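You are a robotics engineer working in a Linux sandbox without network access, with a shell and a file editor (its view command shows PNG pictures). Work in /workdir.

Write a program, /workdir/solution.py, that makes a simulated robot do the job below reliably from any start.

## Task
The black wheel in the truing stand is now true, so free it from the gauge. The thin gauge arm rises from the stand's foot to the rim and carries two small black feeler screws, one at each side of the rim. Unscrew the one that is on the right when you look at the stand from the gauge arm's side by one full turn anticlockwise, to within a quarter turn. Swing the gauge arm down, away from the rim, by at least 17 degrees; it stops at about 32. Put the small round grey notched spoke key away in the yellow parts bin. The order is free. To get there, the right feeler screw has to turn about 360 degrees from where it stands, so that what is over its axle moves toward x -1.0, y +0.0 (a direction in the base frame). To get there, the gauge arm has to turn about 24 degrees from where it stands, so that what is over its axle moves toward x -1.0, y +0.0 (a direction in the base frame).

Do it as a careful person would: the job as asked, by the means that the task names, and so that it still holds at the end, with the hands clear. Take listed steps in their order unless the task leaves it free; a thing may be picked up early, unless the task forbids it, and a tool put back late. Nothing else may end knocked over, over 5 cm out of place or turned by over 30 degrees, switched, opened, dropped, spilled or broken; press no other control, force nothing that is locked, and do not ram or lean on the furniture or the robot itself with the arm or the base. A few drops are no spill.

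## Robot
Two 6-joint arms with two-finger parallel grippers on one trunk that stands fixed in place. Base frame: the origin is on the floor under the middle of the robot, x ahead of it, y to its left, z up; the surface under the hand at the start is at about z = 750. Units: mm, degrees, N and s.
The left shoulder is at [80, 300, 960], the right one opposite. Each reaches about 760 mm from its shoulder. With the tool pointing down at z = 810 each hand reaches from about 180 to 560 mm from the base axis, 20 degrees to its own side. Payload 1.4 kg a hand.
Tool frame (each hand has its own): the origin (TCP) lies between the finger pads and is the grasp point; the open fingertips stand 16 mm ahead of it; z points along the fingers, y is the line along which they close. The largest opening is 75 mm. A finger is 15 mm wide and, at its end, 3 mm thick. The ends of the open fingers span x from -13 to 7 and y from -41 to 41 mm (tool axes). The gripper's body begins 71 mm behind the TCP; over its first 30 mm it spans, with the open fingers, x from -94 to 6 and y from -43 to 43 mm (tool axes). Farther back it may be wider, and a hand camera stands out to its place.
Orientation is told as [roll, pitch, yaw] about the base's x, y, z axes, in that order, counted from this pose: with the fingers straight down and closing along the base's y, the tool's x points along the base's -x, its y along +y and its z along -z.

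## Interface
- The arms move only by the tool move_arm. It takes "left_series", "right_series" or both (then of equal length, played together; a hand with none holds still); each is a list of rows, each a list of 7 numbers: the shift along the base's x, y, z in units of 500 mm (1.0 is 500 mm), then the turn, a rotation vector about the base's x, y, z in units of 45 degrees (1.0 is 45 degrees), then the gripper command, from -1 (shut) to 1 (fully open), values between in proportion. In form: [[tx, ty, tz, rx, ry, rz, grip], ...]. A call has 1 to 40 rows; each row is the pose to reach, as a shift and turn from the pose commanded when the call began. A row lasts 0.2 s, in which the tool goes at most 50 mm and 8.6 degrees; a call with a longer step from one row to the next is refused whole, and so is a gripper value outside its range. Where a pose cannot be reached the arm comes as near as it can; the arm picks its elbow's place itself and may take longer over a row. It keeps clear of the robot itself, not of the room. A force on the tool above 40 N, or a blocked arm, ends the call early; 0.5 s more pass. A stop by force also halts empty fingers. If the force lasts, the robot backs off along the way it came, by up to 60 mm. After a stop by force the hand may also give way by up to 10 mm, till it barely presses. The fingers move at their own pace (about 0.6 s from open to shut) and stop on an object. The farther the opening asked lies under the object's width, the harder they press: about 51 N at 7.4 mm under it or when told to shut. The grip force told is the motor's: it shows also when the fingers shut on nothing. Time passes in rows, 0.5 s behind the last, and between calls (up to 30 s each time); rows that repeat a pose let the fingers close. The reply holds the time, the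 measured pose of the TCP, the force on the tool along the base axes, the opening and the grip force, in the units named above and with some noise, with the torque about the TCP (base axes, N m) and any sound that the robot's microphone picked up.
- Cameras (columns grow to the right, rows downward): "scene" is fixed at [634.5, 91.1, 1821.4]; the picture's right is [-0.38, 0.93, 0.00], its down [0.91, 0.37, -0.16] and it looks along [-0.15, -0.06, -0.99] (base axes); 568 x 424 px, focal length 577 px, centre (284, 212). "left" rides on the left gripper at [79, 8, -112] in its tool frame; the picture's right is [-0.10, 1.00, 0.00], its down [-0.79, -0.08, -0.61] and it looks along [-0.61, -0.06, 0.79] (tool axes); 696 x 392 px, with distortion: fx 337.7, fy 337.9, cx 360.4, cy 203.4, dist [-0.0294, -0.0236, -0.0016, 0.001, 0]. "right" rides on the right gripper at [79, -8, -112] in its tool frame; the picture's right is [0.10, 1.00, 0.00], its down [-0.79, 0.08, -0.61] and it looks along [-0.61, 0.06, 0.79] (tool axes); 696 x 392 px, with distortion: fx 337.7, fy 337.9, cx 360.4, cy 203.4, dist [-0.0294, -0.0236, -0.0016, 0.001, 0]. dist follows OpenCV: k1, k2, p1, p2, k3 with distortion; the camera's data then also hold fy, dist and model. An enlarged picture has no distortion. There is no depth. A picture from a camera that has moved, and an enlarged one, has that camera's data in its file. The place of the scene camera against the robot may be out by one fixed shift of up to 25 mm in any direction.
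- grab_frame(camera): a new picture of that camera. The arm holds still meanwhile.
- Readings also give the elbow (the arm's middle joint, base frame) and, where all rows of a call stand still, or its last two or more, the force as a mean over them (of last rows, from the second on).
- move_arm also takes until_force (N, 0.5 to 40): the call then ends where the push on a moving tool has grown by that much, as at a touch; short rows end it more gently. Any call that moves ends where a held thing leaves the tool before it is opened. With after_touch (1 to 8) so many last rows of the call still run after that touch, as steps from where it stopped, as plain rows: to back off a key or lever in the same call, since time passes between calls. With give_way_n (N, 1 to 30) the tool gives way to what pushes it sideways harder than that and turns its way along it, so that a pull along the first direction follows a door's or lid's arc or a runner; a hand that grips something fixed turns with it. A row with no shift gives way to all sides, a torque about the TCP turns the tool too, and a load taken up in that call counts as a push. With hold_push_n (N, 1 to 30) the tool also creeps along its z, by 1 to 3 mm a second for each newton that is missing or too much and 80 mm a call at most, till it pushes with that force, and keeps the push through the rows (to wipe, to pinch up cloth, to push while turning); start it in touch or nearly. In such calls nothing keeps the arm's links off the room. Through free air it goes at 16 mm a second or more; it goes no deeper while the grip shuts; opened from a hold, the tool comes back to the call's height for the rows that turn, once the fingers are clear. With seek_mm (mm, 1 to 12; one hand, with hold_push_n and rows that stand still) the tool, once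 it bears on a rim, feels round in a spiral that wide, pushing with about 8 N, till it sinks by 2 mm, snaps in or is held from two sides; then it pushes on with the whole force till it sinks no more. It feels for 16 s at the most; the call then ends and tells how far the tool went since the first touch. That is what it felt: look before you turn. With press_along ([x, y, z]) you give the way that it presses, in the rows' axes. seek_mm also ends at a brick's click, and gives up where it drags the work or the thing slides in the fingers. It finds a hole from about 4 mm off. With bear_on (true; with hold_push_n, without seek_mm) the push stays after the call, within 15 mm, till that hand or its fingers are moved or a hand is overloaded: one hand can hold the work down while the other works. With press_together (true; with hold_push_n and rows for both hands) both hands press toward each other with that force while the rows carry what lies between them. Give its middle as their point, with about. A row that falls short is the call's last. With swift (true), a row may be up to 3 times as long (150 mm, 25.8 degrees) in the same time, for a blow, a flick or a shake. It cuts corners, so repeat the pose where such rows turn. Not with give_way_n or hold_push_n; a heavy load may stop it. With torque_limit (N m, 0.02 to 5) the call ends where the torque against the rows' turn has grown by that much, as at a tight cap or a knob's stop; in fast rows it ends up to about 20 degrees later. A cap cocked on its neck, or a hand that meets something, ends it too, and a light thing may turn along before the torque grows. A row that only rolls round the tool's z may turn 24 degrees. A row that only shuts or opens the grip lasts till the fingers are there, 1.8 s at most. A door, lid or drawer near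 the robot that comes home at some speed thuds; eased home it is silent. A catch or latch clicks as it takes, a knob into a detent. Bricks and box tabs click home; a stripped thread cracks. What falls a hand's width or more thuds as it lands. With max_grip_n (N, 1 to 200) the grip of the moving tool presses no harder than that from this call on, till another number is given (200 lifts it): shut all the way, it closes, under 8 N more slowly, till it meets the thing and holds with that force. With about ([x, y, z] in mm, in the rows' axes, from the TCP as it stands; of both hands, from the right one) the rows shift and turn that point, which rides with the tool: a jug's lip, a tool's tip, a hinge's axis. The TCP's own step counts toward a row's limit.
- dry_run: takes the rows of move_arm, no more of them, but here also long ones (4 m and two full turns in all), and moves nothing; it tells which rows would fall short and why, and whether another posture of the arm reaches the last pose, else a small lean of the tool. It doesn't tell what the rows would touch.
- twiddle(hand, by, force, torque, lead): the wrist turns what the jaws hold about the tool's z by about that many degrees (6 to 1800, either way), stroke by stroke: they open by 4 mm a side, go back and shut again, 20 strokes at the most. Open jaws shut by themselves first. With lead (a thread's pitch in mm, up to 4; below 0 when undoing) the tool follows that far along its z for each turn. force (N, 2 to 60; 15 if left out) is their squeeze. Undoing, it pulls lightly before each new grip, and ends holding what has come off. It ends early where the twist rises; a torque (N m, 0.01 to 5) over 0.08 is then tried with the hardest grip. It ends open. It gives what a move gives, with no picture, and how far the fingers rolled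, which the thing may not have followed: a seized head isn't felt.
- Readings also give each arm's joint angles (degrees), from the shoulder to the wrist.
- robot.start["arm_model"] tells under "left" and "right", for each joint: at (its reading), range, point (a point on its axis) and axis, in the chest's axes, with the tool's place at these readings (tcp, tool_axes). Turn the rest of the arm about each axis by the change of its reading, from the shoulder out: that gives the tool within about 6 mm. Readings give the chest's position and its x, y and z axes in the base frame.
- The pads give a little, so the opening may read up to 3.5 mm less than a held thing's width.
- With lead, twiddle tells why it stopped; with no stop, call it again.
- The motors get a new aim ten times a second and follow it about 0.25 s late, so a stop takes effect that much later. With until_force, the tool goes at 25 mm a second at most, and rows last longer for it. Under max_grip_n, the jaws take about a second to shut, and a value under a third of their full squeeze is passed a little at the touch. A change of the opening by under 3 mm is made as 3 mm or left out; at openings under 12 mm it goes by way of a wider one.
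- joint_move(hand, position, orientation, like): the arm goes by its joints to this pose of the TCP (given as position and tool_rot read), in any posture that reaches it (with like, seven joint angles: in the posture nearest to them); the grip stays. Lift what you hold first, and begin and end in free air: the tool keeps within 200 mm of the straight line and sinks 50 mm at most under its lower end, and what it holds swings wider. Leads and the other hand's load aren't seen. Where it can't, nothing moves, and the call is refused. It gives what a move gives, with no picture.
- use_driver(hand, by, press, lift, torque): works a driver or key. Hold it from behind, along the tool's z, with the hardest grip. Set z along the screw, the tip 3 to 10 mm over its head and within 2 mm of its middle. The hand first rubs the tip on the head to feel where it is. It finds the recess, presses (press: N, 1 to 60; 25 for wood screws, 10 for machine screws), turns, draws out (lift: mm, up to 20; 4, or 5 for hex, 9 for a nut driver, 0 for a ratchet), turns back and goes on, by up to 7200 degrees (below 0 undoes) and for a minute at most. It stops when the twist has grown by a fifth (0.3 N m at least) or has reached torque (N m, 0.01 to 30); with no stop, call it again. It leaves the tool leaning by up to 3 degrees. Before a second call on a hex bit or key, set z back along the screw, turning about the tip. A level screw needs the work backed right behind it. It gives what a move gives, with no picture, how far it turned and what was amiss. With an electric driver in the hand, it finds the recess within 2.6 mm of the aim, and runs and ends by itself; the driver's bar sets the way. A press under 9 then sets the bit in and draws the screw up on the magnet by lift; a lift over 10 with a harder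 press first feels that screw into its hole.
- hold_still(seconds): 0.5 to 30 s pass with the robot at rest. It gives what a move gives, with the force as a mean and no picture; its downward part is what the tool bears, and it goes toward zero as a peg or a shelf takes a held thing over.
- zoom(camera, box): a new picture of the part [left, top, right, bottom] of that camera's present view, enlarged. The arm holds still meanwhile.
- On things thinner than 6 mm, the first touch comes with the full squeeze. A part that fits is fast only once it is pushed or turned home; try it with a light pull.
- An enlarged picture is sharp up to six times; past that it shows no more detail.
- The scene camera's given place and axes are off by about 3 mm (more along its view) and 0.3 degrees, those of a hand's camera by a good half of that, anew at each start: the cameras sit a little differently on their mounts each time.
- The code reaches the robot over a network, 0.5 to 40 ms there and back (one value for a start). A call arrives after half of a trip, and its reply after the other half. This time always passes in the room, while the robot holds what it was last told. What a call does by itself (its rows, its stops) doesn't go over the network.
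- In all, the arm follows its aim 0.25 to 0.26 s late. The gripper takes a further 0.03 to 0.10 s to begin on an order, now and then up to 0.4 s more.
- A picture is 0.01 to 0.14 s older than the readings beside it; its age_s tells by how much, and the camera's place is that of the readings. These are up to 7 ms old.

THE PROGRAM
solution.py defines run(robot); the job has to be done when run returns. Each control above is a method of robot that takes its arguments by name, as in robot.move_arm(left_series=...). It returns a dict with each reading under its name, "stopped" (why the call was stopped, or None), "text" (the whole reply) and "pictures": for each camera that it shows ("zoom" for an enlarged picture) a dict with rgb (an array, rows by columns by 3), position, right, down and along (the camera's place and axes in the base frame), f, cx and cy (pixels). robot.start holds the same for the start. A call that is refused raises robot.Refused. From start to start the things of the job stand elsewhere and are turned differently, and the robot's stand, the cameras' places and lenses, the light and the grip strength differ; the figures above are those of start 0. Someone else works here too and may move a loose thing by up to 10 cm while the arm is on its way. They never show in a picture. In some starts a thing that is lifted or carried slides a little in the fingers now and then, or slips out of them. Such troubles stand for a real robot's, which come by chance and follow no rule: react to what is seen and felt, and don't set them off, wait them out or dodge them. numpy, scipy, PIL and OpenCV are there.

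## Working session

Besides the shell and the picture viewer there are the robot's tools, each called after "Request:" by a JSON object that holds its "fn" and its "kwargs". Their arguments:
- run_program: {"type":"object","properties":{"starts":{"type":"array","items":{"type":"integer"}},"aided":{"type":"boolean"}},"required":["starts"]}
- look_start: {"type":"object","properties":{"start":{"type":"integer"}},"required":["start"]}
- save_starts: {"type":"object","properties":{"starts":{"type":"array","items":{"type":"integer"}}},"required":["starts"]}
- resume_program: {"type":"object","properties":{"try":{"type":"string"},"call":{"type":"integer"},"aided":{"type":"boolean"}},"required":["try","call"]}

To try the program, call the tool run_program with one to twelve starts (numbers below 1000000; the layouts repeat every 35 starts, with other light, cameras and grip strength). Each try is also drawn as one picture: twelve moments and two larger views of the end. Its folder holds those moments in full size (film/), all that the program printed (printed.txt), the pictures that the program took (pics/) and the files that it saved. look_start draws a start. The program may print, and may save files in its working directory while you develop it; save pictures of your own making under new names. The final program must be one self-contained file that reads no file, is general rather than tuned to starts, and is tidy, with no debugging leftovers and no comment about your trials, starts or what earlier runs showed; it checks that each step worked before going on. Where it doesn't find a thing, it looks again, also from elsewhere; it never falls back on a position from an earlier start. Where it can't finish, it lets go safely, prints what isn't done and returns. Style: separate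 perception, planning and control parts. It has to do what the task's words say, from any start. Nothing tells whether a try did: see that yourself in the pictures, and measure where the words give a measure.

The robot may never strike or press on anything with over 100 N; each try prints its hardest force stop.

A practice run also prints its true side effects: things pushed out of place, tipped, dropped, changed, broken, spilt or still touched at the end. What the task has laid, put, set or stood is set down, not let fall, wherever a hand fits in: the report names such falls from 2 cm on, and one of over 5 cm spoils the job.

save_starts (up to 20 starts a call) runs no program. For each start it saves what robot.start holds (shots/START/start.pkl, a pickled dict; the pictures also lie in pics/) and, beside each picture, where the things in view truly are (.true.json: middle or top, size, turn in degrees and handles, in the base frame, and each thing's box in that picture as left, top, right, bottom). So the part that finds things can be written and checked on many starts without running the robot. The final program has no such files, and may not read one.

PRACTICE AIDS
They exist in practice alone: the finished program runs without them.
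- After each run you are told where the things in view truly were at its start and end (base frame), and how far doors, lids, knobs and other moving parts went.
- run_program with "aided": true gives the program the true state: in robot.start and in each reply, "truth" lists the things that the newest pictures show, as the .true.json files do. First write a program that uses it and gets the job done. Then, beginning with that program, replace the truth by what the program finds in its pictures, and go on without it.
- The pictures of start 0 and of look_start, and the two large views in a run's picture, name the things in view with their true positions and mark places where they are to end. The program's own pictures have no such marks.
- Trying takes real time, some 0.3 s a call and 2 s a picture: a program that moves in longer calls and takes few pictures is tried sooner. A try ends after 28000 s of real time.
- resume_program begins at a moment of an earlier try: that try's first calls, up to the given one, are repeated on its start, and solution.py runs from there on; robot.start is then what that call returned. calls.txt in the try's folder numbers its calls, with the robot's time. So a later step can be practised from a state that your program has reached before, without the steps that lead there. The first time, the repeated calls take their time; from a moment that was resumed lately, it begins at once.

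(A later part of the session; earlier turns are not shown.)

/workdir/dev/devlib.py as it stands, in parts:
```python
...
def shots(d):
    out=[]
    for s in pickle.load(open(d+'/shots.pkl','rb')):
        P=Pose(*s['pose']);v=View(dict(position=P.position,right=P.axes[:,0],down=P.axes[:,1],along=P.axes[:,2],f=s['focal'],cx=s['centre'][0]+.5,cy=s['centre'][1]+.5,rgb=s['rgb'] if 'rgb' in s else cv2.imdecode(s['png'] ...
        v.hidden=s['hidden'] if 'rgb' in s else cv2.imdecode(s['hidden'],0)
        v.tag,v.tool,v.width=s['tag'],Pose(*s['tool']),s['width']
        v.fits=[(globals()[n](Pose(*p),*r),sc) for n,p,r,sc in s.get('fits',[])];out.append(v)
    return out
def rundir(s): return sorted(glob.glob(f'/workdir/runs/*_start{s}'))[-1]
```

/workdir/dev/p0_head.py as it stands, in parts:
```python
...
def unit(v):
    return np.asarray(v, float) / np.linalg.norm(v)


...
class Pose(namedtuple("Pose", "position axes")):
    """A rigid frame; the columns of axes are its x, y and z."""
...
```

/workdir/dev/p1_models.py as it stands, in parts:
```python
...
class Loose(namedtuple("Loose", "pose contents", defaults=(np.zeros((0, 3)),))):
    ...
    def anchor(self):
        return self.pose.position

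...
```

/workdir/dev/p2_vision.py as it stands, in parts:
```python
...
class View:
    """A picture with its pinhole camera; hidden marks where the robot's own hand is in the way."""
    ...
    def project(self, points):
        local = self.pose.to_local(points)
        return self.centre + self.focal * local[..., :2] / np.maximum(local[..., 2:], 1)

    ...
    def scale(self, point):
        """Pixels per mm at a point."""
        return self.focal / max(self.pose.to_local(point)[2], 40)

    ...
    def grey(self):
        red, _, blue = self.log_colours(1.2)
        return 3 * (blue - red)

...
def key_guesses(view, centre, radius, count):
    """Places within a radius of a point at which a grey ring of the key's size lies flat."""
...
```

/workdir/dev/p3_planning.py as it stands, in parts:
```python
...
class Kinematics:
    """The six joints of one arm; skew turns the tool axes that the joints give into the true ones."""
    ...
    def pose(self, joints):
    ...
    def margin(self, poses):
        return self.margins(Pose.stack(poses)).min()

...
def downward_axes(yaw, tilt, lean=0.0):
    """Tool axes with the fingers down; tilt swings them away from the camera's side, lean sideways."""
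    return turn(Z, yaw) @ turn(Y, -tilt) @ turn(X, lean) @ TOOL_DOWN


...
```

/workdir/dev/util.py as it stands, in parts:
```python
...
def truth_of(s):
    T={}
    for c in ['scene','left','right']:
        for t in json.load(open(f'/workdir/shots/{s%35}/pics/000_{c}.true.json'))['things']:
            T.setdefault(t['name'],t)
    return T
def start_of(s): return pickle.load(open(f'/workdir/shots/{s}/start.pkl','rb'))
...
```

```bash
cd /workdir/dev; cat p5_job.py; cat dbg.py; cat show.py; cat devlib.py; cat build.sh; cat edit.py
```

```text
# ======================================================================================
# The job
# ======================================================================================

SWING, LEAST_SWING = 24.0, 20.0
FULL_TURN, STROKE, TURN_TOLERANCE = 360.0, 60.0, 15.0
KNOB_OPENING, KNOB_STANDOFF = 50.0, 15.0
WORK_AREA = np.array([330.0, 0.0, TABLE_Z]), 640
ATTEMPTS = 5


class Workshop:
    """The robot's arms and cameras, and what is known of the things around them."""

    def __init__(self, robot):
        self.scene = Camera(robot, "scene")
        self.arms = [Arm(robot, "left", 1), Arm(robot, "right", -1)]
        self.stand = self.bin = None

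    def prepare(self):
        for arm in self.arms:
            arm.calibrate_camera()
            arm.move(arm.pose.shifted(120 * Z))
            arm.jump(arm.kinematics.parked())

    def surroundings(self, offset=0.0):
        return Surroundings([self.stand, self.bin], offset)

    def travel(self, arm, goal):
        arm.follow(plan_route(arm.kinematics, self.surroundings(), arm.pose, goal, arm.width))

    def park(self):
        for arm in self.arms:
            parked = arm.kinematics.parked()
            if arm.pose.gap(parked)[0] > 30:
                self.travel(arm, parked)
                arm.jump(parked)

    def search(self, name, finder):
        """What a finder gives with the scene camera, or else with a hand's camera from several places."""
        found = finder(self.scene) or finder(self.scene)
        for arm in self.arms:
            for tilt, swivel in product((12, 42), (-30, 10, 50)):
                if not found:
                    self.travel(arm, arm.kinematics.folded(swivel * arm.kinematics.sign, tilt))
                    found = finder(arm)
            self.park()
        if not found:
            raise Trouble(f"the {name} is nowhere to be seen")
        return found

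    def find_stand(self):
        self.stand = self.stand or self.search("truing stand", find_stand)

    def nearest_arm(self, point):
        return min(self.arms, key=lambda arm: np.linalg.norm(point - arm.kinematics.base))


class KeyErrand:
    """Puts the spoke key away in the parts bin."""

    name = "the spoke key is not put away"

    def __init__(self, shop):
        self.shop = shop
        self.picked_from = None

    def attempt(self):
        shop = self.shop
        shop.find_stand()
        shop.bin = shop.search("parts bin", find_bin)
        if not self.holder():
            key = shop.search("spoke key", lambda camera: find_key(camera, *WORK_AREA, 8))
            if shop.bin.encloses(key.anchor):
                return
            self.pick(Key.at(key.anchor))
        self.place(self.holder())

    def holder(self):
        return next((arm for arm in self.shop.arms if arm.holds(2 * KEY_RADIUS)), None)

    def go_over(self, arm, thing, plan, look):
        """Bring the hand to the top of a reach for a thing; gives the reach and the thing as that hand sees it."""
        for _ in range(3):
            reach = plan(thing)
            if not reach:
                break
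            self.shop.travel(arm, reach.at(thing, 1))
            expected, thing = thing, look(arm, thing, 16)
            if thing.pose.gap(expected.pose)[1] < 20 and arm.kinematics.margin([reach.at(thing, 0), reach.at(thing, 1)]) > 1:
                return reach, thing
        raise Trouble("the hand can't reach there")

    @staticmethod
    def look_at_key(arm, key, shift):
        seen = find_key(arm, key.anchor, 3.5 * shift, shift)
        if not seen:
            raise Trouble("the key is no longer where it was")
        return arm.align(seen, np.eye(3))

    def look_at_bin(self, arm, parts_bin, shift):
        seen, cover = fit_bin(arm.view(), parts_bin, shift, shift / 4)
        if cover < GOOD_COVER:
            raise Trouble("the bin is no longer where it was")
        self.shop.bin = arm.align(seen, turn(Z, seen.yaw))
        return self.shop.bin

    def pick(self, known):
        shop = self.shop
        arm = shop.nearest_arm(shop.bin.anchor)
        arm.set_opening(KEY_OPENING)
        reach, key = self.go_over(
            arm, known, lambda key: plan_pick(arm.kinematics, shop.surroundings(key.anchor - known.anchor), key),
            self.look_at_key)
        try:
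            for part in (0.5, 0.15):
                arm.move(reach.at(key, part))
                key = self.look_at_key(arm, key, 6)
            arm.move(reach.at(key, 0.035), 8)
            arm.settle(reach.at(key, 0.035))
            arm.feel_down(24)
            self.picked_from = arm.pose
            arm.set_opening(0)
            if not self.holder():
                arm.set_opening(KEY_OPENING)
        finally:
            arm.leave(reach.at(key, 0.2), reach.at(key, 1))
        if not self.holder():
            raise Trouble("the fingers missed the key")

    def place(self, arm):
        shop = self.shop
        reach, parts_bin = self.go_over(
            arm, shop.bin, lambda parts_bin: plan_place(arm.kinematics, shop.surroundings(), parts_bin), self.look_at_bin)
        try:
            for part in (1, 0.65):
                arm.move(reach.at(parts_bin, part))
                parts_bin = self.look_at_bin(arm, parts_bin, 4)
            arm.move(reach.at(parts_bin, 0.1), 12)
            arm.feel_down(36)
            if not self.holder():
                raise Trouble("the key slipped from the fingers")
            if (arm.pose.position - reach.at(parts_bin, 0).position)[2] > 22:
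                raise Trouble("the hand was held up over the bin's floor")
            arm.set_opening(RELEASE_OPENING)
        finally:
            arm.leave(reach.at(parts_bin, 0.2), reach.at(parts_bin, 1))
        key = find_key(arm, parts_bin.anchor + BIN_FLOOR * Z, 130, 6)
        if not (key and parts_bin.encloses(key.anchor)):
            raise Trouble("the key is not to be seen in the bin")

    def let_go(self):
        """Put a key that is still held back where it was taken."""
        arm = self.holder()
        if arm:
            self.shop.travel(arm, self.picked_from.shifted(REACH_HEIGHT * Z))
            arm.move(self.picked_from.shifted(10 * Z))
            arm.feel_down(30)
            arm.set_opening(KEY_OPENING)
            arm.move(self.picked_from.shifted(REACH_HEIGHT * Z))


class GaugeErrand:
    """Swings the gauge arm down and unscrews its right feeler screw, both by that screw's knob."""

    name = "the wheel is not freed from the gauge"

    def __init__(self, shop):
        self.shop = shop
        self.arm = None
        self.turned = 0.0

    def attempt(self):
        self.shop.find_stand()
        self.approach()
        try:
            for _ in range(14):
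                swing, left = self.shop.stand.swing, FULL_TURN - self.turned
                if swing < LEAST_SWING:
                    self.move_knob(swing_path, SWING - swing)
                elif left > TURN_TOLERANCE:
                    self.move_knob(unscrew_path, min(left, STROKE))
                else:
                    return
            raise Trouble("the knob doesn't follow the hand")
        finally:
            self.withdraw()

    def plan(self, arm, path_for, degrees):
        return plan_knob_move(arm.kinematics, self.shop.stand, path_for, degrees)

    def look(self, shift, angle, swing):
        stand = self.shop.stand
        for wider in (1, 2):
            seen, score = fit_stand(self.arm, self.arm.view(), stand, wider * shift, angle, wider * swing)
            if score > GOOD_FIT:
                self.shop.stand = self.arm.align(seen, stand.pose.axes)
                return
        raise Trouble("the gauge is not where it was expected")

    def approach(self):
        shop = self.shop
        plans = [(self.plan(arm, swing_path, max(SWING - shop.stand.swing, 1)), arm) for arm in shop.arms]
        plan, self.arm = max(plans, key=lambda entry: entry[0].merit if entry[0] else -np.inf)
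        if not plan:
            raise Trouble("no hand can reach the knob")
        self.arm.set_opening(KNOB_OPENING)
        unsure = 8 if shop.stand.swing else 0.05
        shop.travel(self.arm, knob_grip(shop.stand, plan).backed(130))
        self.look(20, 4, unsure)
        self.arm.move(knob_grip(shop.stand, plan).backed(50))
        self.look(5, 1.5, unsure / 4)

    def take_knob(self, path_for, degrees):
        """Shut the fingers on the knob, in a grip that suits the move to come."""
        shop, arm = self.shop, self.arm
        plan = self.plan(arm, path_for, degrees)
        if not plan:
            raise Trouble("the hand can't follow the knob")
        arm.move(knob_grip(shop.stand, plan).shifted(-KNOB_STANDOFF * shop.stand.axis))
        self.look(4, 1.5, 1 if shop.stand.swing else 0.05)
        grip = knob_grip(shop.stand, plan)
        arm.move(grip, 8)
        arm.settle(grip)
        arm.set_opening(0)

    def move_knob(self, path_for, degrees):
        """Carry the knob along a path, book how far the gauge arm and the screw went with the hand, and let go."""
        shop, arm = self.shop, self.arm
        self.take_knob(path_for, degrees)
        start = arm.pose
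        try:
            if arm.holds(KNOB_DIAMETER):
                path = path_for(shop.stand, start, degrees)
                arm.follow(path[1:])
                if path_for is swing_path:
                    arm.insist(path[-1], unit(path[-1].position - path[-2].position))
                arm.relax()
        finally:
            if arm.holds(KNOB_DIAMETER):
                swung = shop.stand.swing_between(*(pose.to_base(KNOB_ON_PADS) for pose in (start, arm.pose)))
                self.turned += -turn_vector(arm.pose.axes @ start.axes.T) @ shop.stand.axis - swung
                shop.stand = shop.stand._replace(swing=shop.stand.swing + swung)
            arm.set_opening(KNOB_OPENING)
            arm.move(arm.pose.shifted(-KNOB_STANDOFF * shop.stand.axis))
        if path_for is swing_path or self.turned > FULL_TURN - TURN_TOLERANCE:
            self.look(5, 2, 2)

    def withdraw(self):
        self.arm.move(self.arm.pose.backed(90))

    def let_go(self):
        if self.arm:
            self.arm.set_opening(KNOB_OPENING)


def carry_out(errand, shop, failures):
    """Try an errand till it is done, with the arms drawn back between tries; gives what went wrong last, or None."""
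    trouble = None
    for _ in range(ATTEMPTS):
        try:
            shop.park()
            errand.attempt()
            return None
        except failures as error:
            trouble = error
    with suppress(*failures):
        errand.let_go()
    return trouble


def run(robot):
    failures = (Trouble, robot.Refused)
    shop = Workshop(robot)
    with suppress(*failures):
        shop.prepare()
    for errand in (KeyErrand(shop), GaugeErrand(shop)):
        trouble = carry_out(errand, shop, failures)
        if trouble:
            print(f"Not done: {errand.name} ({trouble})")
    with suppress(*failures):
        shop.park()
import pickle,time,functools,traceback
np.set_printoptions(precision=1,suppress=True,linewidth=200)
LOG=open('log.txt','w');T0=time.process_time()
def log(*a): print('%4.0f'%(time.process_time()-T0),*a,file=LOG,flush=True)
SHOTS=[];STATE={}
def wrap(owner,name,after):
    get=(lambda:owner[name]) if isinstance(owner,dict) else (lambda:owner.__dict__[name])
    f=get();static=isinstance(f,staticmethod);f=f.__func__ if static else f
    @functools.wraps(f)
    def g(*a,**k):
        try: r=f(*a,**k)
        except Exception as e:
            log('EXC',name,repr(e)[:200]);raise
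        after(r,*a,**k);return r
    g=staticmethod(g) if static else g
    if isinstance(owner,dict): owner[name]=g
    else: setattr(owner,name,g)
G=globals()
def att(p): e=Rotation.from_matrix(p.axes@TOOL_DOWN).as_euler('xyz',degrees=True);return np.array([e[2],-e[1],e[0]])
wrap(Arm,'_read',lambda r,a,reply:setattr(a,'reply',reply))
def take(v,cam,box):
    v.n=len(SHOTS);v.cam=cam;SHOTS.append(dict(tag=cam.name,view=v,fits=[],tool=tuple(getattr(cam,'pose',v.pose)),width=getattr(cam,'width',0)))
wrap(Camera,'_take',take)
def note(v,thing,score): SHOTS[v.n]['fits'].append((type(thing).__name__,tuple(thing.pose),tuple(thing[1:]),score))
def dump():
    out=[]
    for s in SHOTS:
        v=s['view'];out.append(dict(s,view=None,pose=tuple(v.pose),focal=v.focal,centre=v.centre,png=cv2.imencode('.png',v.rgb.astype(np.uint8))[1],hidden=cv2.imencode('.png',v.hidden)[1]))
    pickle.dump(out,open('shots.pkl','wb'))
def _fs(r,cam,wide,prior,*a):
    note(wide,*r)
    if len(SHOTS)>wide.n+1: note(SHOTS[wide.n+1]['view'],*r)
    log('#%d stand %.2f'%(wide.n,r.score),'knob',r.thing.knob,'d',r.thing.knob-prior.knob,'rot',turn_vector(r.thing.pose.axes@prior.pose.axes.T),'swing %.1f backed %.2f'%r.thing[1:])
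wrap(G,'fit_stand',_fs)
def _fb(r,v,prior,*a): note(v,*r);log('#%d bin %.3f'%(v.n,r.score),r.thing.anchor,'yaw %.1f'%heading(r.thing.pose.axes[:,0]),'d',r.thing.anchor-prior.anchor,'rot',turn_vector(r.thing.pose.axes@prior.pose.axes.T))
wrap(G,'fit_bin',_fb)
def _fk(r,v,prior,*a): note(v,*r);log('#%d key %.2f'%(v.n,r.score),r.thing.anchor,'d',r.thing.anchor-prior.anchor,'rot',turn_vector(r.thing.pose.axes))
wrap(G,'fit_key',_fk)
wrap(Arm,'align',lambda r,a,*x:log('   skew',turn_vector(a.kinematics.skew),'anchor',r.anchor,'in tool',a.pose.to_local(r.anchor)))
wrap(Arm,'calibrate_camera',lambda r,a:log(a.name,'cam err',a.camera_error))
def _pr(r,kin,S,thing,pts,*a):
    if not r: return log('NO PLAN')
    ps=[r.at(thing,x) for x in np.linspace(0,1,11)];log('reach',ps[0].position,att(ps[0]),'top',ps[-1].position,att(ps[-1]),'room %.0f margin %.0f'%(S.clearance(ps,pts),kin.margin(ps)))
wrap(G,'plan_reach',_pr)
wrap(G,'plan_knob_move',lambda r,k,s,p,d:log('knobplan',k.sign,p.__name__,'%.1f'%d,r and np.array(r)))
def _fo(r,a,path):
    R=a.reply;h=a.name
    log('  ',h[0],'t%.0f'%R['t'],len(path),'at',a.pose.position,'miss',a.pose.position-path[-1].position,'%.1f'%a.pose.gap(path[-1])[1],'w',a.width,'F',np.array(R[h+'_wrist_force']))
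wrap(Arm,'follow',_fo)
wrap(Arm,'insist',lambda r,a,g,w:log('   insisted',a.pose.position-g.position,'lead',a.command.position-a.pose.position,a.reply[a.name+'_wrist_force']))
wrap(Arm,'relax',lambda r,a:log('   relaxed',a.pose.position))
wrap(Arm,'settle',lambda r,a,g:log('   settled',a.pose.position-g.position))
wrap(Arm,'feel_down',lambda r,a,d:log('touch',r,a.pose.position))
wrap(Arm,'set_opening',lambda r,a,o:log('opening',o,'->',a.width,a.reply[a.name+'_grasp_force']))
wrap(GaugeErrand,'move_knob',lambda r,e,*a:log('turned %.1f swing %.1f'%(e.turned,e.shop.stand.swing)))
for c in (KeyErrand,GaugeErrand): wrap(c,'attempt',lambda r,e:log('DONE',type(e).__name__))
wrap(Workshop,'park',lambda r,s:None)
_run=run
def run(robot):
    try: _run(robot)
    finally:
        robot.zoom(camera='scene',box=[0,0,568,424])
        dump();t=open('log.txt').read();print('pics',len(SHOTS),'cpu %.0f'%(time.process_time()-T0),[l[5:110] for l in t.split('\n') if 'EXC attempt' in l or 'EXC park' in l])
exec(open('/workdir/dev/devlib.py').read())
ims=[];cache={}
for a in sys.argv[2:]:
    s,ns=a.split(':');V=shots(rundir(s))
    for n in ns.split(','):
        v=V[int(n)];im=np.clip(v.rgb[:,:,::-1],0,255).astype(np.uint8).copy();im[v.hidden>0]=im[v.hidden>0]//4*3+np.array([50,0,0],np.uint8)
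        if v.fits: th,sc=max(v.fits,key=lambda f:f[1]);draw(v,th,im=im)
        cv2.putText(im,f'{s}#{n}'+(' %.2f'%sc if v.fits else ''),(5,22),0,.7,(255,255,0),2);ims.append(im)
c=int(sys.argv[1]);cv2.imwrite('/workdir/dev/t.png',tile(ims,c,min(696,1500//c)))
import sys,os,time,glob
sys.path.insert(0,'/workdir/dev')
from util import *
for f in sorted(glob.glob('/workdir/dev/p[0-9]_*.py')): exec(compile(open(f).read(),f,'exec'))
np.set_printoptions(precision=1,suppress=True,linewidth=170)
def draw(view,thing,col=(0,255,0),im=None):
    if im is None:
        im=np.clip(view.rgb[:,:,::-1],0,255).astype(np.uint8).copy(); im[view.hidden>0]=im[view.hidden>0]//2+np.array([60,0,0],np.uint8)
    for u in outline_of(view,thing,4).pixels: cv2.circle(im,tuple(np.round(u*8).astype(int)),5,col,-1,cv2.LINE_AA,3)
    return im
def true_stand(s):
    T=truth_of(s);a=np.array(T['right feeler screw']['axis']);yaw=round(np.degrees(np.arctan2(-a[0],a[1]))/5)*5
    mid=(np.array(T['right feeler screw']['handles'][0])+T['left feeler screw']['handles'][0])/2
    return Stand.upright(mid[:2],yaw)
CAM={'left':(np.array([79,8,-112.]),np.array([[-.1,1,0],[-.79,-.08,-.61],[-.61,-.06,.79]]).T),'right':(np.array([79,-8,-112.]),np.array([[.1,1,0],[-.79,.08,-.61],[-.61,.06,.79]]).T)}
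def tool_of(pic,h):
    v=View(pic);u,_,vt=np.linalg.svd(CAM[h][1]);R=v.pose.axes@(u@vt).T
    return Pose(v.pose.position-R@CAM[h][0],R)
def undist(p):
    K=np.array([[p['f'],0,p['cx']-.5],[0,p['fy'],p['cy']-.5],[0,0,1]]);K2=K.copy();K2[1,1]=p['f']
    q=dict(p);q['rgb']=cv2.undistort(np.asarray(p['rgb']),K,np.array(p['dist'],float),None,K2);return q
def toolpose(r,h): return Pose(np.array(r[h+'_position'],float),Rotation.from_euler('xyz',r[h+'_tool_rot'],degrees=True).as_matrix()@TOOL_DOWN)
def true_bin(s): T=truth_of(s)['yellow parts bin'];return Bin.at(T['centre'],T['yaw'])
def shots(d):
    out=[]
    for s in pickle.load(open(d+'/shots.pkl','rb')):
        P=Pose(*s['pose']);v=View(dict(position=P.position,right=P.axes[:,0],down=P.axes[:,1],along=P.axes[:,2],f=s['focal'],cx=s['centre'][0]+.5,cy=s['centre'][1]+.5,rgb=s['rgb'] if 'rgb' in s else cv2.imdecode(s['png'],1)))
        v.hidden=s['hidden'] if 'rgb' in s else cv2.imdecode(s['hidden'],0)
        v.tag,v.tool,v.width=s['tag'],Pose(*s['tool']),s['width']
        v.fits=[(globals()[n](Pose(*p),*r),sc) for n,p,r,sc in s.get('fits',[])];out.append(v)
    return out
def rundir(s): return sorted(glob.glob(f'/workdir/runs/*_start{s}'))[-1]
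#!/bin/bash
cd /workdir/dev; out=../solution.py; : > $out; first=1
for f in p[0-5]_*.py "$@"; do [ $first = 1 ] || printf '\n\n' >> $out; first=0; python -c "import sys;print(open('$f').read().strip('\n'))" >> $out; done
python -c "import ast;ast.parse(open('/workdir/solution.py').read())"
def sub(fn,a,b,new):
    s=open(fn).read();i=s.index(a);j=s.index(b,i) if b else len(s);open(fn,'w').write(s[:i]+new+s[j:])
def rep(fn,a,b):
    s=open(fn).read();assert s.count(a)==1,(fn,a,s.count(a));open(fn,'w').write(s.replace(a,b))
```

```bash
cd /workdir; ls runs/013_start2 runs/013_start2/film; ls runs/013_start2/pics | head -20; ls runs; cat shots/2/pics/000_scene.true.json | head -60
```

```text
runs/013_start2:
calls.txt
film
film.png
log.txt
pics
printed.txt
shots.pkl
solution.py

runs/013_start2/film:
00_0s.png
01_21s.png
02_52s.png
03_69s.png
04_89s.png
05_115s.png
06_138s.png
07_173s.png
08_210s.png
09_249s.png
10_311s.png
11_354s.png
000_left.json
000_left.png
000_right.json
000_right.png
000_scene.json
000_scene.png
001_zoom.json
001_zoom.png
004_zoom.json
004_zoom.png
008_zoom.json
008_zoom.png
009_zoom.json
009_zoom.png
010_zoom.json
010_zoom.png
011_zoom.json
011_zoom.png
012_zoom.json
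012_zoom.png
002_start0
004_start0
005_start0
006_start0
007_start2
007_start20
007_start22
007_start31
007_start4
007_start7
008_start4
009_start22
009_start7
010_start22
010_start7
011_start0
012_start0
013_start0
013_start2
013_start4
{"time_s": 0.0, "things": [{"name": "right feeler screw", "centre": [545.0, 394.0, 1020.0], "handles": [[546.0, 393.0, 1020.0]], "moves": "turns", "axis": [-0.71, 0.7, 0.05], "pivot": [526.0, 412.0, 1021.0], "now": -0.0, "shut_open": [2160.0, -1440.0], "box": [340, 123, 351, 131]}, {"name": "gauge arm", "centre": [554.0, 488.0, 916.0], "handles": [[487.0, 452.0, 994.0]], "moves": "turns", "axis": [0.71, -0.7, -0.05], "pivot": [617.0, 568.0, 840.0], "now": 0.5, "shut_open": [0.0, 32.0], "box": [320, 108, 356, 133]}, {"name": "round spoke key", "centre": [250.0, 393.0, 753.0], "size": [35.0, 35.0, 7.0], "yaw": 67.0, "tilt": 0, "foot_top_z": [750.0, 757.0], "box": [249, 180, 259, 190]}, {"name": "yellow parts bin", "centre": [243.0, 595.0, 813.0], "size": [150.0, 235.0, 125.0], "yaw": -51.0, "tilt": 1, "foot_top_z": [750.0, 877.0], "handles": [[155.0, 523.0, 816.0]], "box": [201, 83, 274, 168]}, {"name": "axle washer", "centre": [251.0, 586.0, 756.0], "size": [22.0, 22.0, 2.0], "yaw": -51.0, "tilt": 1, "foot_top_z": [755.0, 757.0]}, {"name": "axle washer", "centre": [263.0, 626.0, 756.0], "size": [22.0, 22.0, 2.0], "yaw": -51.0, "tilt": 1, "foot_top_z": [755.0, 757.0]}, {"name": "axle washer", "centre": [302.0, 603.0, 756.0], "size": [22.0, 22.0, 2.0], "yaw": -51.0, "tilt": 1, "foot_top_z": [755.0, 757.0]}, {"name": "narrow clear bag", "centre": [472.0, 580.0, 772.0], "corners": [[524.0, 609.0, 778.0], [413.0, 577.0, 753.0], [429.0, 554.0, 753.0], [531.0, 603.0, 775.0]], "top_z": 782.0, "box": [291, 114, 316, 134]}, {"name": "left feeler screw",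 "centre": [478.0, 460.0, 1025.0], "handles": [[477.0, 462.0, 1025.0]], "moves": "turns", "axis": [0.71, -0.7, -0.05], "pivot": [496.0, 442.0, 1024.0], "now": 0.0, "shut_open": [2160.0, -1440.0], "box": [315, 107, 326, 116]}, {"name": "purple hanger packet", "centre": [422.0, 847.0, 758.0], "size": [90.0, 45.0, 8.0], "yaw": -129.0, "tilt": 0, "foot_top_z": [754.0, 762.0], "box": [261, 59, 281, 81]}, {"name": "left handwheel", "centre": [541.0, 669.0, 1106.0], "handles": [[538.0, 672.0, 1106.0]], "moves": "turns", "axis": [0.71, -0.7, -0.05], "pivot": [597.0, 614.0, 1102.0], "now": 0.0, "shut_open": [540.0, -5400.0], "box": [313, 13, 346, 43]}, {"name": "truing stand", "centre": [641.0, 589.0, 937.0], "size": [277.0, 281.0, 364.0], "yaw": -45.0, "tilt": 1, "foot_top_z": [753.0, 1121.0], "box": [295, 26, 408, 148]}]}
```

```bash
cd /workdir/dev; python show.py 3 2:8,13,18,19,23,28
```

```text
(no output)
```

View /workdir/dev/t.png

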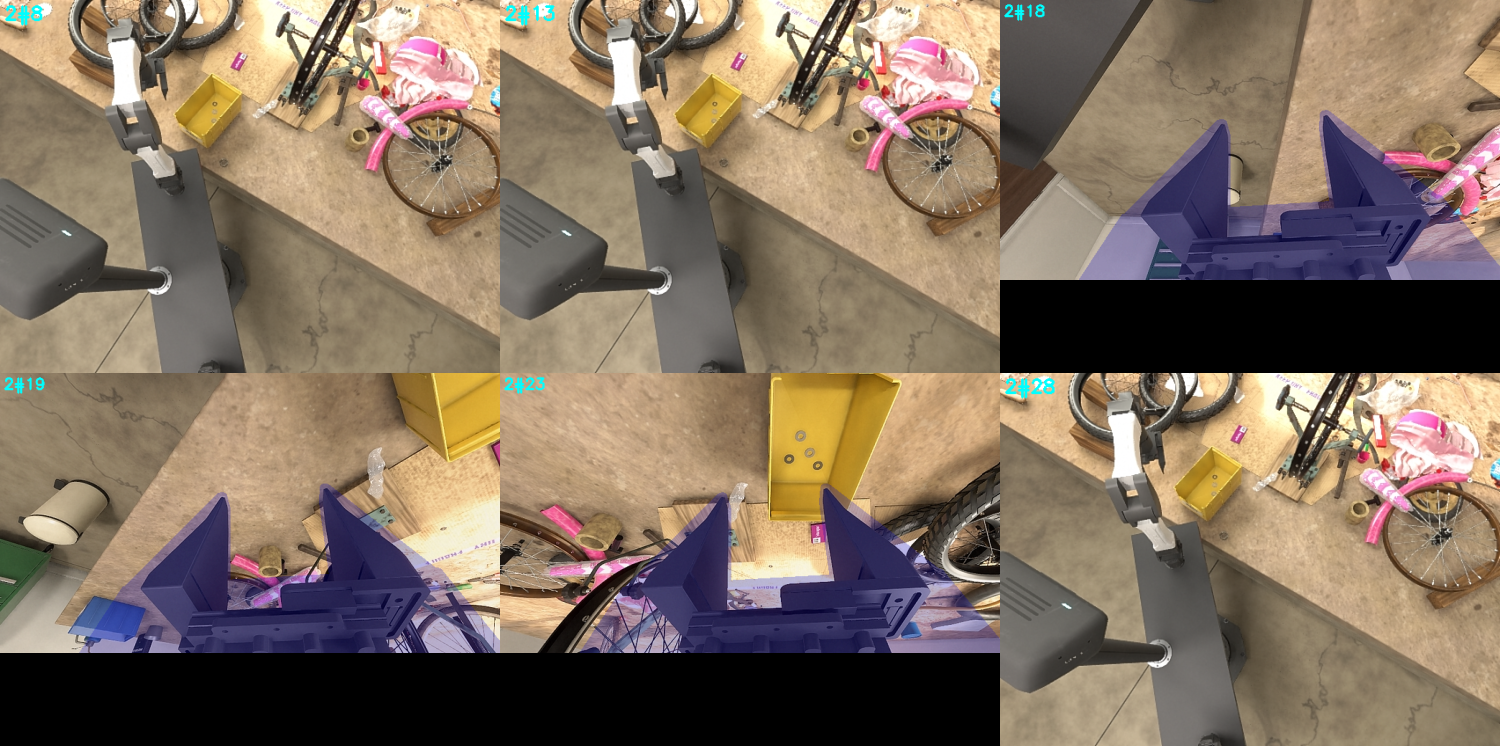

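View /workdir/runs/013_start2/film.png

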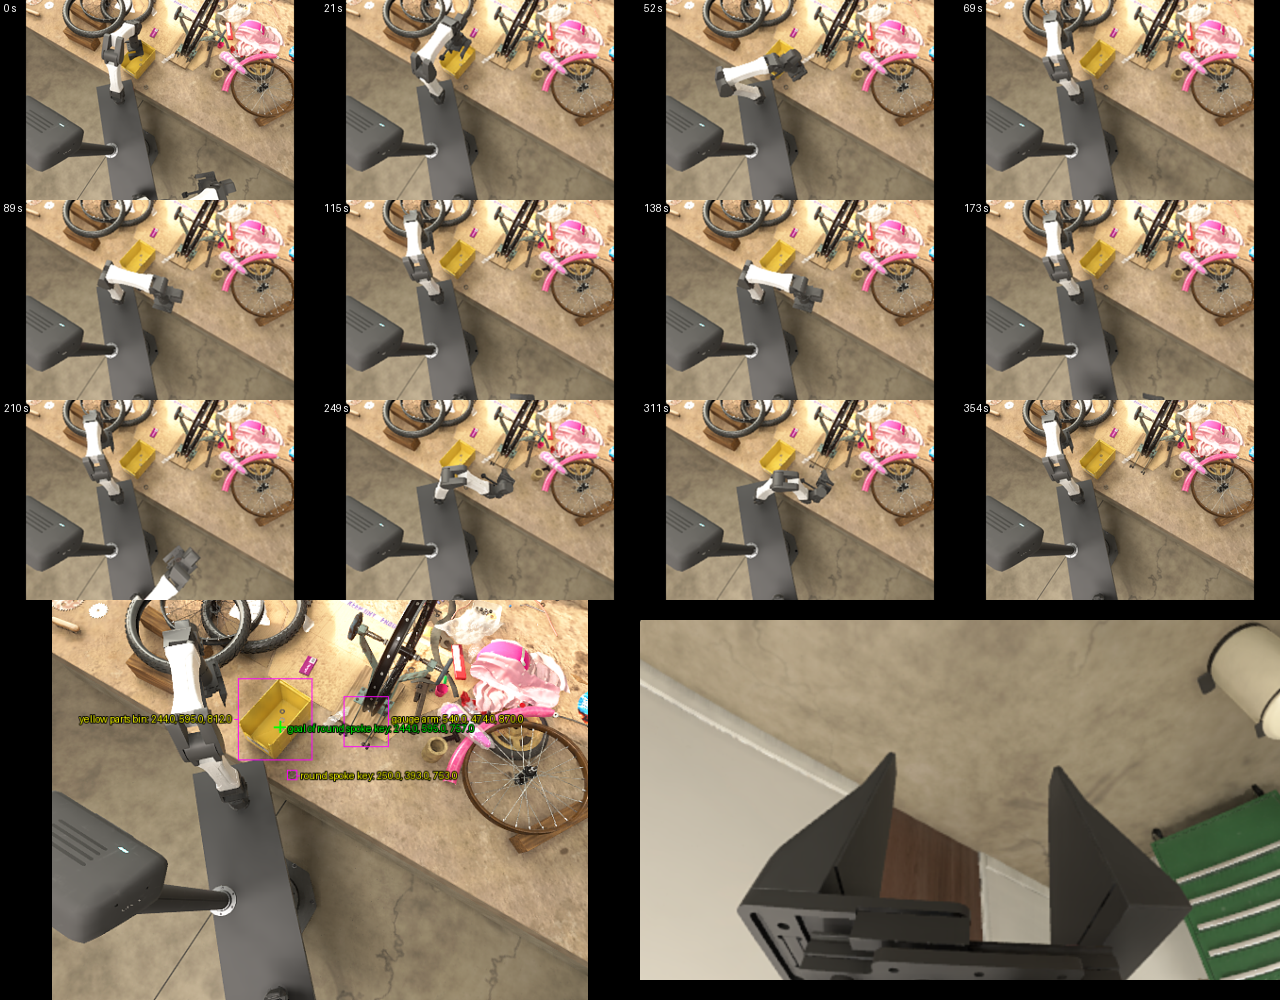

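```bash
cd /workdir/dev; cat util.py | head -40; cat > t_key.py <<'E'
exec(open('/workdir/dev/devlib.py').read())
V=shots(rundir(2));v=V[8];print(v.size,v.focal)
g=key_guesses(v,np.array([330.,0,750]),640,30)
print([tuple(k.anchor[:2].astype(int).tolist()) for k in g])
p=v.project(np.array([250,393,757.])).astype(int)
c=v.rgb[p[1]-40:p[1]+40,p[0]-60:p[0]+60,::-1].astype(np.uint8)
gr=v.grey[p[1]-40:p[1]+40,p[0]-60:p[0]+60];gr=np.clip((gr-np.median(gr))*200+100,0,255).astype(np.uint8)
cv2.imwrite('t.png',cv2.resize(np.hstack([c,cv2.cvtColor(gr,cv2.COLOR_GRAY2BGR)]),None,fx=6,fy=6,interpolation=cv2.INTER_CUBIC))
E
python t_key.py; ls ../shots
```

```text
import json,cv2,numpy as np,pickle
def load(path):
    d=json.load(open(path+'.json'))
    p={k:(np.array(v,float) if isinstance(v,list) else v) for k,v in d.items()}
    p['rgb']=cv2.imread(path+'.png')[:,:,::-1].copy()
    return p
def truth_of(s):
    T={}
    for c in ['scene','left','right']:
        for t in json.load(open(f'/workdir/shots/{s%35}/pics/000_{c}.true.json'))['things']:
            T.setdefault(t['name'],t)
    return T
def start_of(s): return pickle.load(open(f'/workdir/shots/{s}/start.pkl','rb'))
def tile(ims,cols,W=None):
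    if W: ims=[cv2.resize(im,(W,int(round(im.shape[0]*W/im.shape[1]))),interpolation=cv2.INTER_AREA) for im in ims]
    W=max(i.shape[1] for i in ims);rows=[]
    for i in range(0,len(ims),cols):
        r=ims[i:i+cols];H=max(x.shape[0] for x in r)
        r=[np.pad(x,((0,H-x.shape[0]),(0,W-x.shape[1]),(0,0))) for x in r]+[np.zeros((H,W,3),np.uint8)]*(cols-len(r))
        rows.append(np.hstack(r))
    return np.vstack(rows)
[568 424] 354.0
[(660, 668), (930, 668), (814, 232), (878, 382), (632, 624), (620, 608), (840, 230)]
0
1
10
11
12
13
14
15
16
17
18
19
2
20
21
22
23
24
25
26
27
28
29
3
30
31
32
33
34
4
5
6
7
8
9
```

View /workdir/dev/t.png

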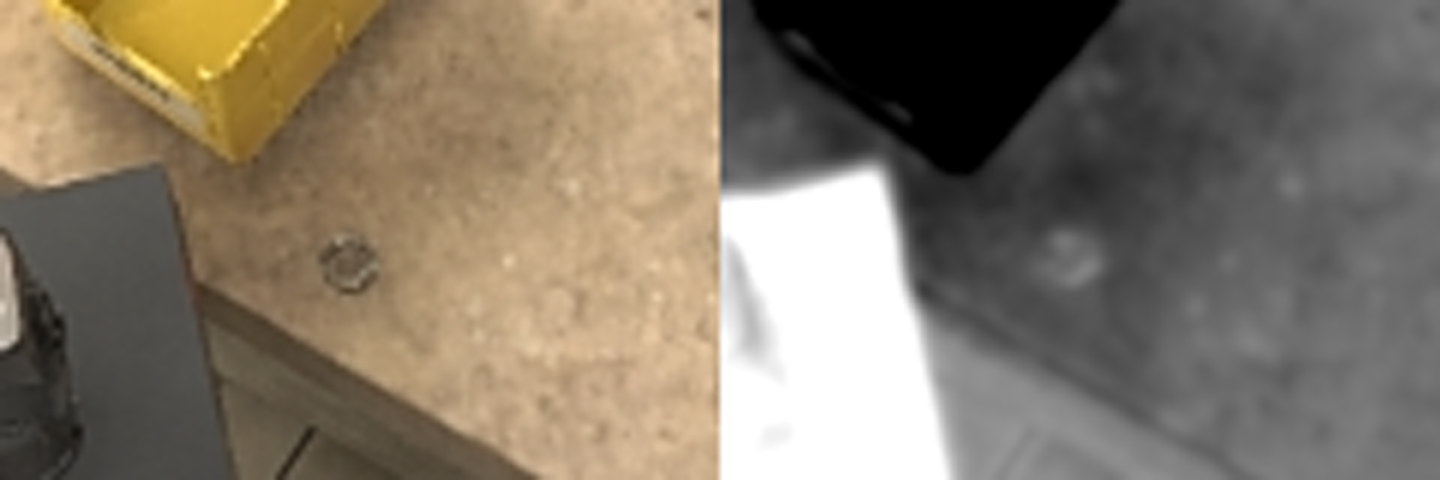

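```bash
cd /workdir/dev; cat > t_key.py <<'E'
exec(open('/workdir/dev/devlib.py').read())
for s in range(35):
    v=View(start_of(s)['pictures']['scene']);k=np.array(truth_of(s)['round spoke key']['centre'])
    print(s,v.pose.position.astype(int),v.size,int(v.focal),'%.2f'%v.scale(k),'el %.0f'%np.degrees(np.arcsin(unit(v.pose.position-k)[2])),end=' | ' if s%2==0 else '\n')
print()
K=Kinematics(1)
for r,h in [(270,80),(270,30),(220,30),(320,30),(350,60),(400,60)]:
  print(r,h,[(t,int(K.margin([Pose(K.base+[r,0,h],downward_axes(0,t))]))) for t in (-30,-20,-10,0,12,42)])
E
python t_key.py; grep -n -B12 -A12 EXC ../runs/013_start0/log.txt | cut -c1-170
```

```text
0 [ 634   91 1821] [568 424] 576 0.54 el 84 | 1 [ 501  197 2162] [568 424] 582 0.41 el 85
2 [ 228  -92 1925] [568 424] 354 0.28 el 67 | 3 [ 692   19 1827] [568 424] 582 0.54 el 82
4 [ 393  115 1837] [568 424] 501 0.46 el 81 | 5 [ 709   60 1810] [568 424] 534 0.49 el 74
6 [ 508  112 1832] [568 424] 383 0.36 el 86 | 7 [ 333  301 1772] [568 424] 393 0.39 el 80
8 [ 725  -19 1799] [568 424] 559 0.52 el 76 | 9 [ 445  158 1828] [568 424] 398 0.37 el 85
10 [ 310  415 2105] [568 424] 525 0.38 el 76 | 11 [ 707   -3 1831] [568 424] 496 0.45 el 77
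12 [ 633  112 1815] [568 424] 540 0.51 el 82 | 13 [ 408  365 1811] [568 424] 379 0.36 el 78
14 [ 447   28 1815] [568 424] 460 0.44 el 88 | 15 [ 758   27 2188] [568 424] 582 0.40 el 80
16 [ 633   99 1846] [568 424] 573 0.52 el 84 | 17 [ 346  285 1808] [568 424] 395 0.37 el 76
18 [ 355  155 1771] [568 424] 381 0.38 el 82 | 19 [ 607   23 1798] [568 424] 560 0.54 el 86
20 [ 634 -107 1793] [568 424] 479 0.45 el 76 | 21 [ 263  207 1790] [568 424] 398 0.38 el 77
22 [ 880   80 2164] [568 424] 582 0.40 el 73 | 23 [ 669   67 1861] [568 424] 567 0.51 el 86
24 [ 419  273 2149] [568 424] 528 0.37 el 79 | 25 [ 343  279 1776] [568 424] 384 0.38 el 79
26 [ 317  373 2132] [568 424] 582 0.42 el 81 | 27 [ 422  379 1821] [568 424] 360 0.34 el 80
28 [ 694 -117 1826] [568 424] 563 0.50 el 74 | 29 [ 344  302 1788] [568 424] 351 0.33 el 77
30 [ 444  100 1845] [568 424] 413 0.39 el 84 | 31 [ 598    0 1808] [568 424] 476 0.45 el 80
32 [ 455  204 1785] [568 424] 416 0.40 el 81 | 33 [ 555   64 1818] [568 424] 516 0.49 el 87
34 [ 227  112 2150] [568 424] 582 0.42 el 81 | 
270 80 [(-30, -31), (-20, -22), (-10, -12), (0, -2), (12, 9), (42, 41)]
270 30 [(-30, -18), (-20, -9), (-10, 0), (0, 9), (12, 21), (42, 43)]
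220 30 [(-30, -12), (-20, -5), (-10, 2), (0, 10), (12, 19), (42, 38)]
320 30 [(-30, -32), (-20, -18), (-10, -5), (0, 6), (12, 20), (42, 50)]
350 60 [(-30, -44), (-20, -39), (-10, -21), (0, -4), (12, 12), (42, 51)]
400 60 [(-30, -42), (-20, -36), (-10, -30), (0, -23), (12, 6), (42, 48)]
139-  21 #38 stand 0.82 knob [599.6  -4.6 943.4] d [-0.4 -0.3 -0.3] rot [-0.1  0.  -0.1] swing 23.2 backed 1.08
140-  21    skew [ 1.1 -0.8  1.3] anchor [599.6  -4.6 943.4] in tool [ 9.5  0.9 16.6]
141-  21    r t172 2 at [595.7 -10.  948.3] miss [ 0.1 -0.9  1.1] 0.4 w 50.1 F [-5.1 -1.9  1.3]
142-  21    settled [-0.4  0.4 -0.7]
143-  21 opening 0 -> 18.6 50.8
144-  21    r t180 11 at [591.4  -9.6 941.8] miss [-2.5 -1.2 -0.7] 0.3 w 18.6 F [-6.8 -2.9  2.3]
145-  21    relaxed [592.  -10.9 942.6]
146-  21 opening 50.0 -> 49.7 0.1
147-  21    r t183 1 at [591.9 -25.7 936.3] miss [-0.4  0.7 -5.2] 0.7 w 49.7 F [ 3.8  1.3 -2.9]
148-  22 #40 stand 0.70 knob [596.6  -6.1 941.9] d [-2.7 -1.5 -0.9] rot [-0.2 -0.1 -0.5] swing 23.8 backed 1.17
149-  22    skew [ 1.  -0.4  1.6] anchor [596.4  -6.  941.9] in tool [10.3  4.  17.8]
150-  22 turned 359.5 swing 23.8
151:  22 EXC follow Trouble("the right arm didn't get there: a pose is out of reach")
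152:  22 EXC attempt Trouble("the right arm didn't get there: a pose is out of reach")
153-  22    r t193 32 at [  59.6 -570.7 1048.9] miss [-0.4 -0.7  8.9] 1.1 w 49.7 F [ 0.7 -2.9  0.6]
154-  22 knobplan 1 swing_path 1.0 [75.   3.  10.6]
155-  22 knobplan -1 swing_path 1.0 [45.  18.  14.6]
156-  22 opening 50.0 -> 49.7 0.1
157-  22    r t202 27 at [ 503.7 -105.3  968.2] miss [-0.4 -1.3  1. ] 0.3 w 49.7 F [ 0.1 -0.8  1.8]
158-  24 #42 stand 0.74 knob [594.   -2.4 942.2] d [-2.4  3.6  0.2] rot [-0.1  0.8  0.6] swing 24.3 backed 1.02
159-  24    skew [ 0.2 -0.9  1.2] anchor [595.5  -3.3 943.8] in tool [  4.1  -1.  139.3]
160-  24    r t205 4 at [554.9 -44.  956.2] miss [-1.7 -0.3  1.8] 0.2 w 49.7 F [-4.5 -1.5  1.2]
161-  25 #44 stand 0.78 knob [596.5  -2.5 943.1] d [ 1.   0.8 -0.6] rot [ 0.2 -0.5 -0.2] swing 23.7 backed 1.13
162-  25    skew [ 0.7 -0.8  1.4] anchor [596.2  -2.5 942.6] in tool [-2.6 -1.7 60.1]
163-  25    r t208 4 at [ 494.9 -109.3  971.6] miss [ 0.1 -0.5 -1.6] 0.3 w 49.7 F [ 3.3  0.8 -1.2]
164-  25 DONE GaugeErrand
```

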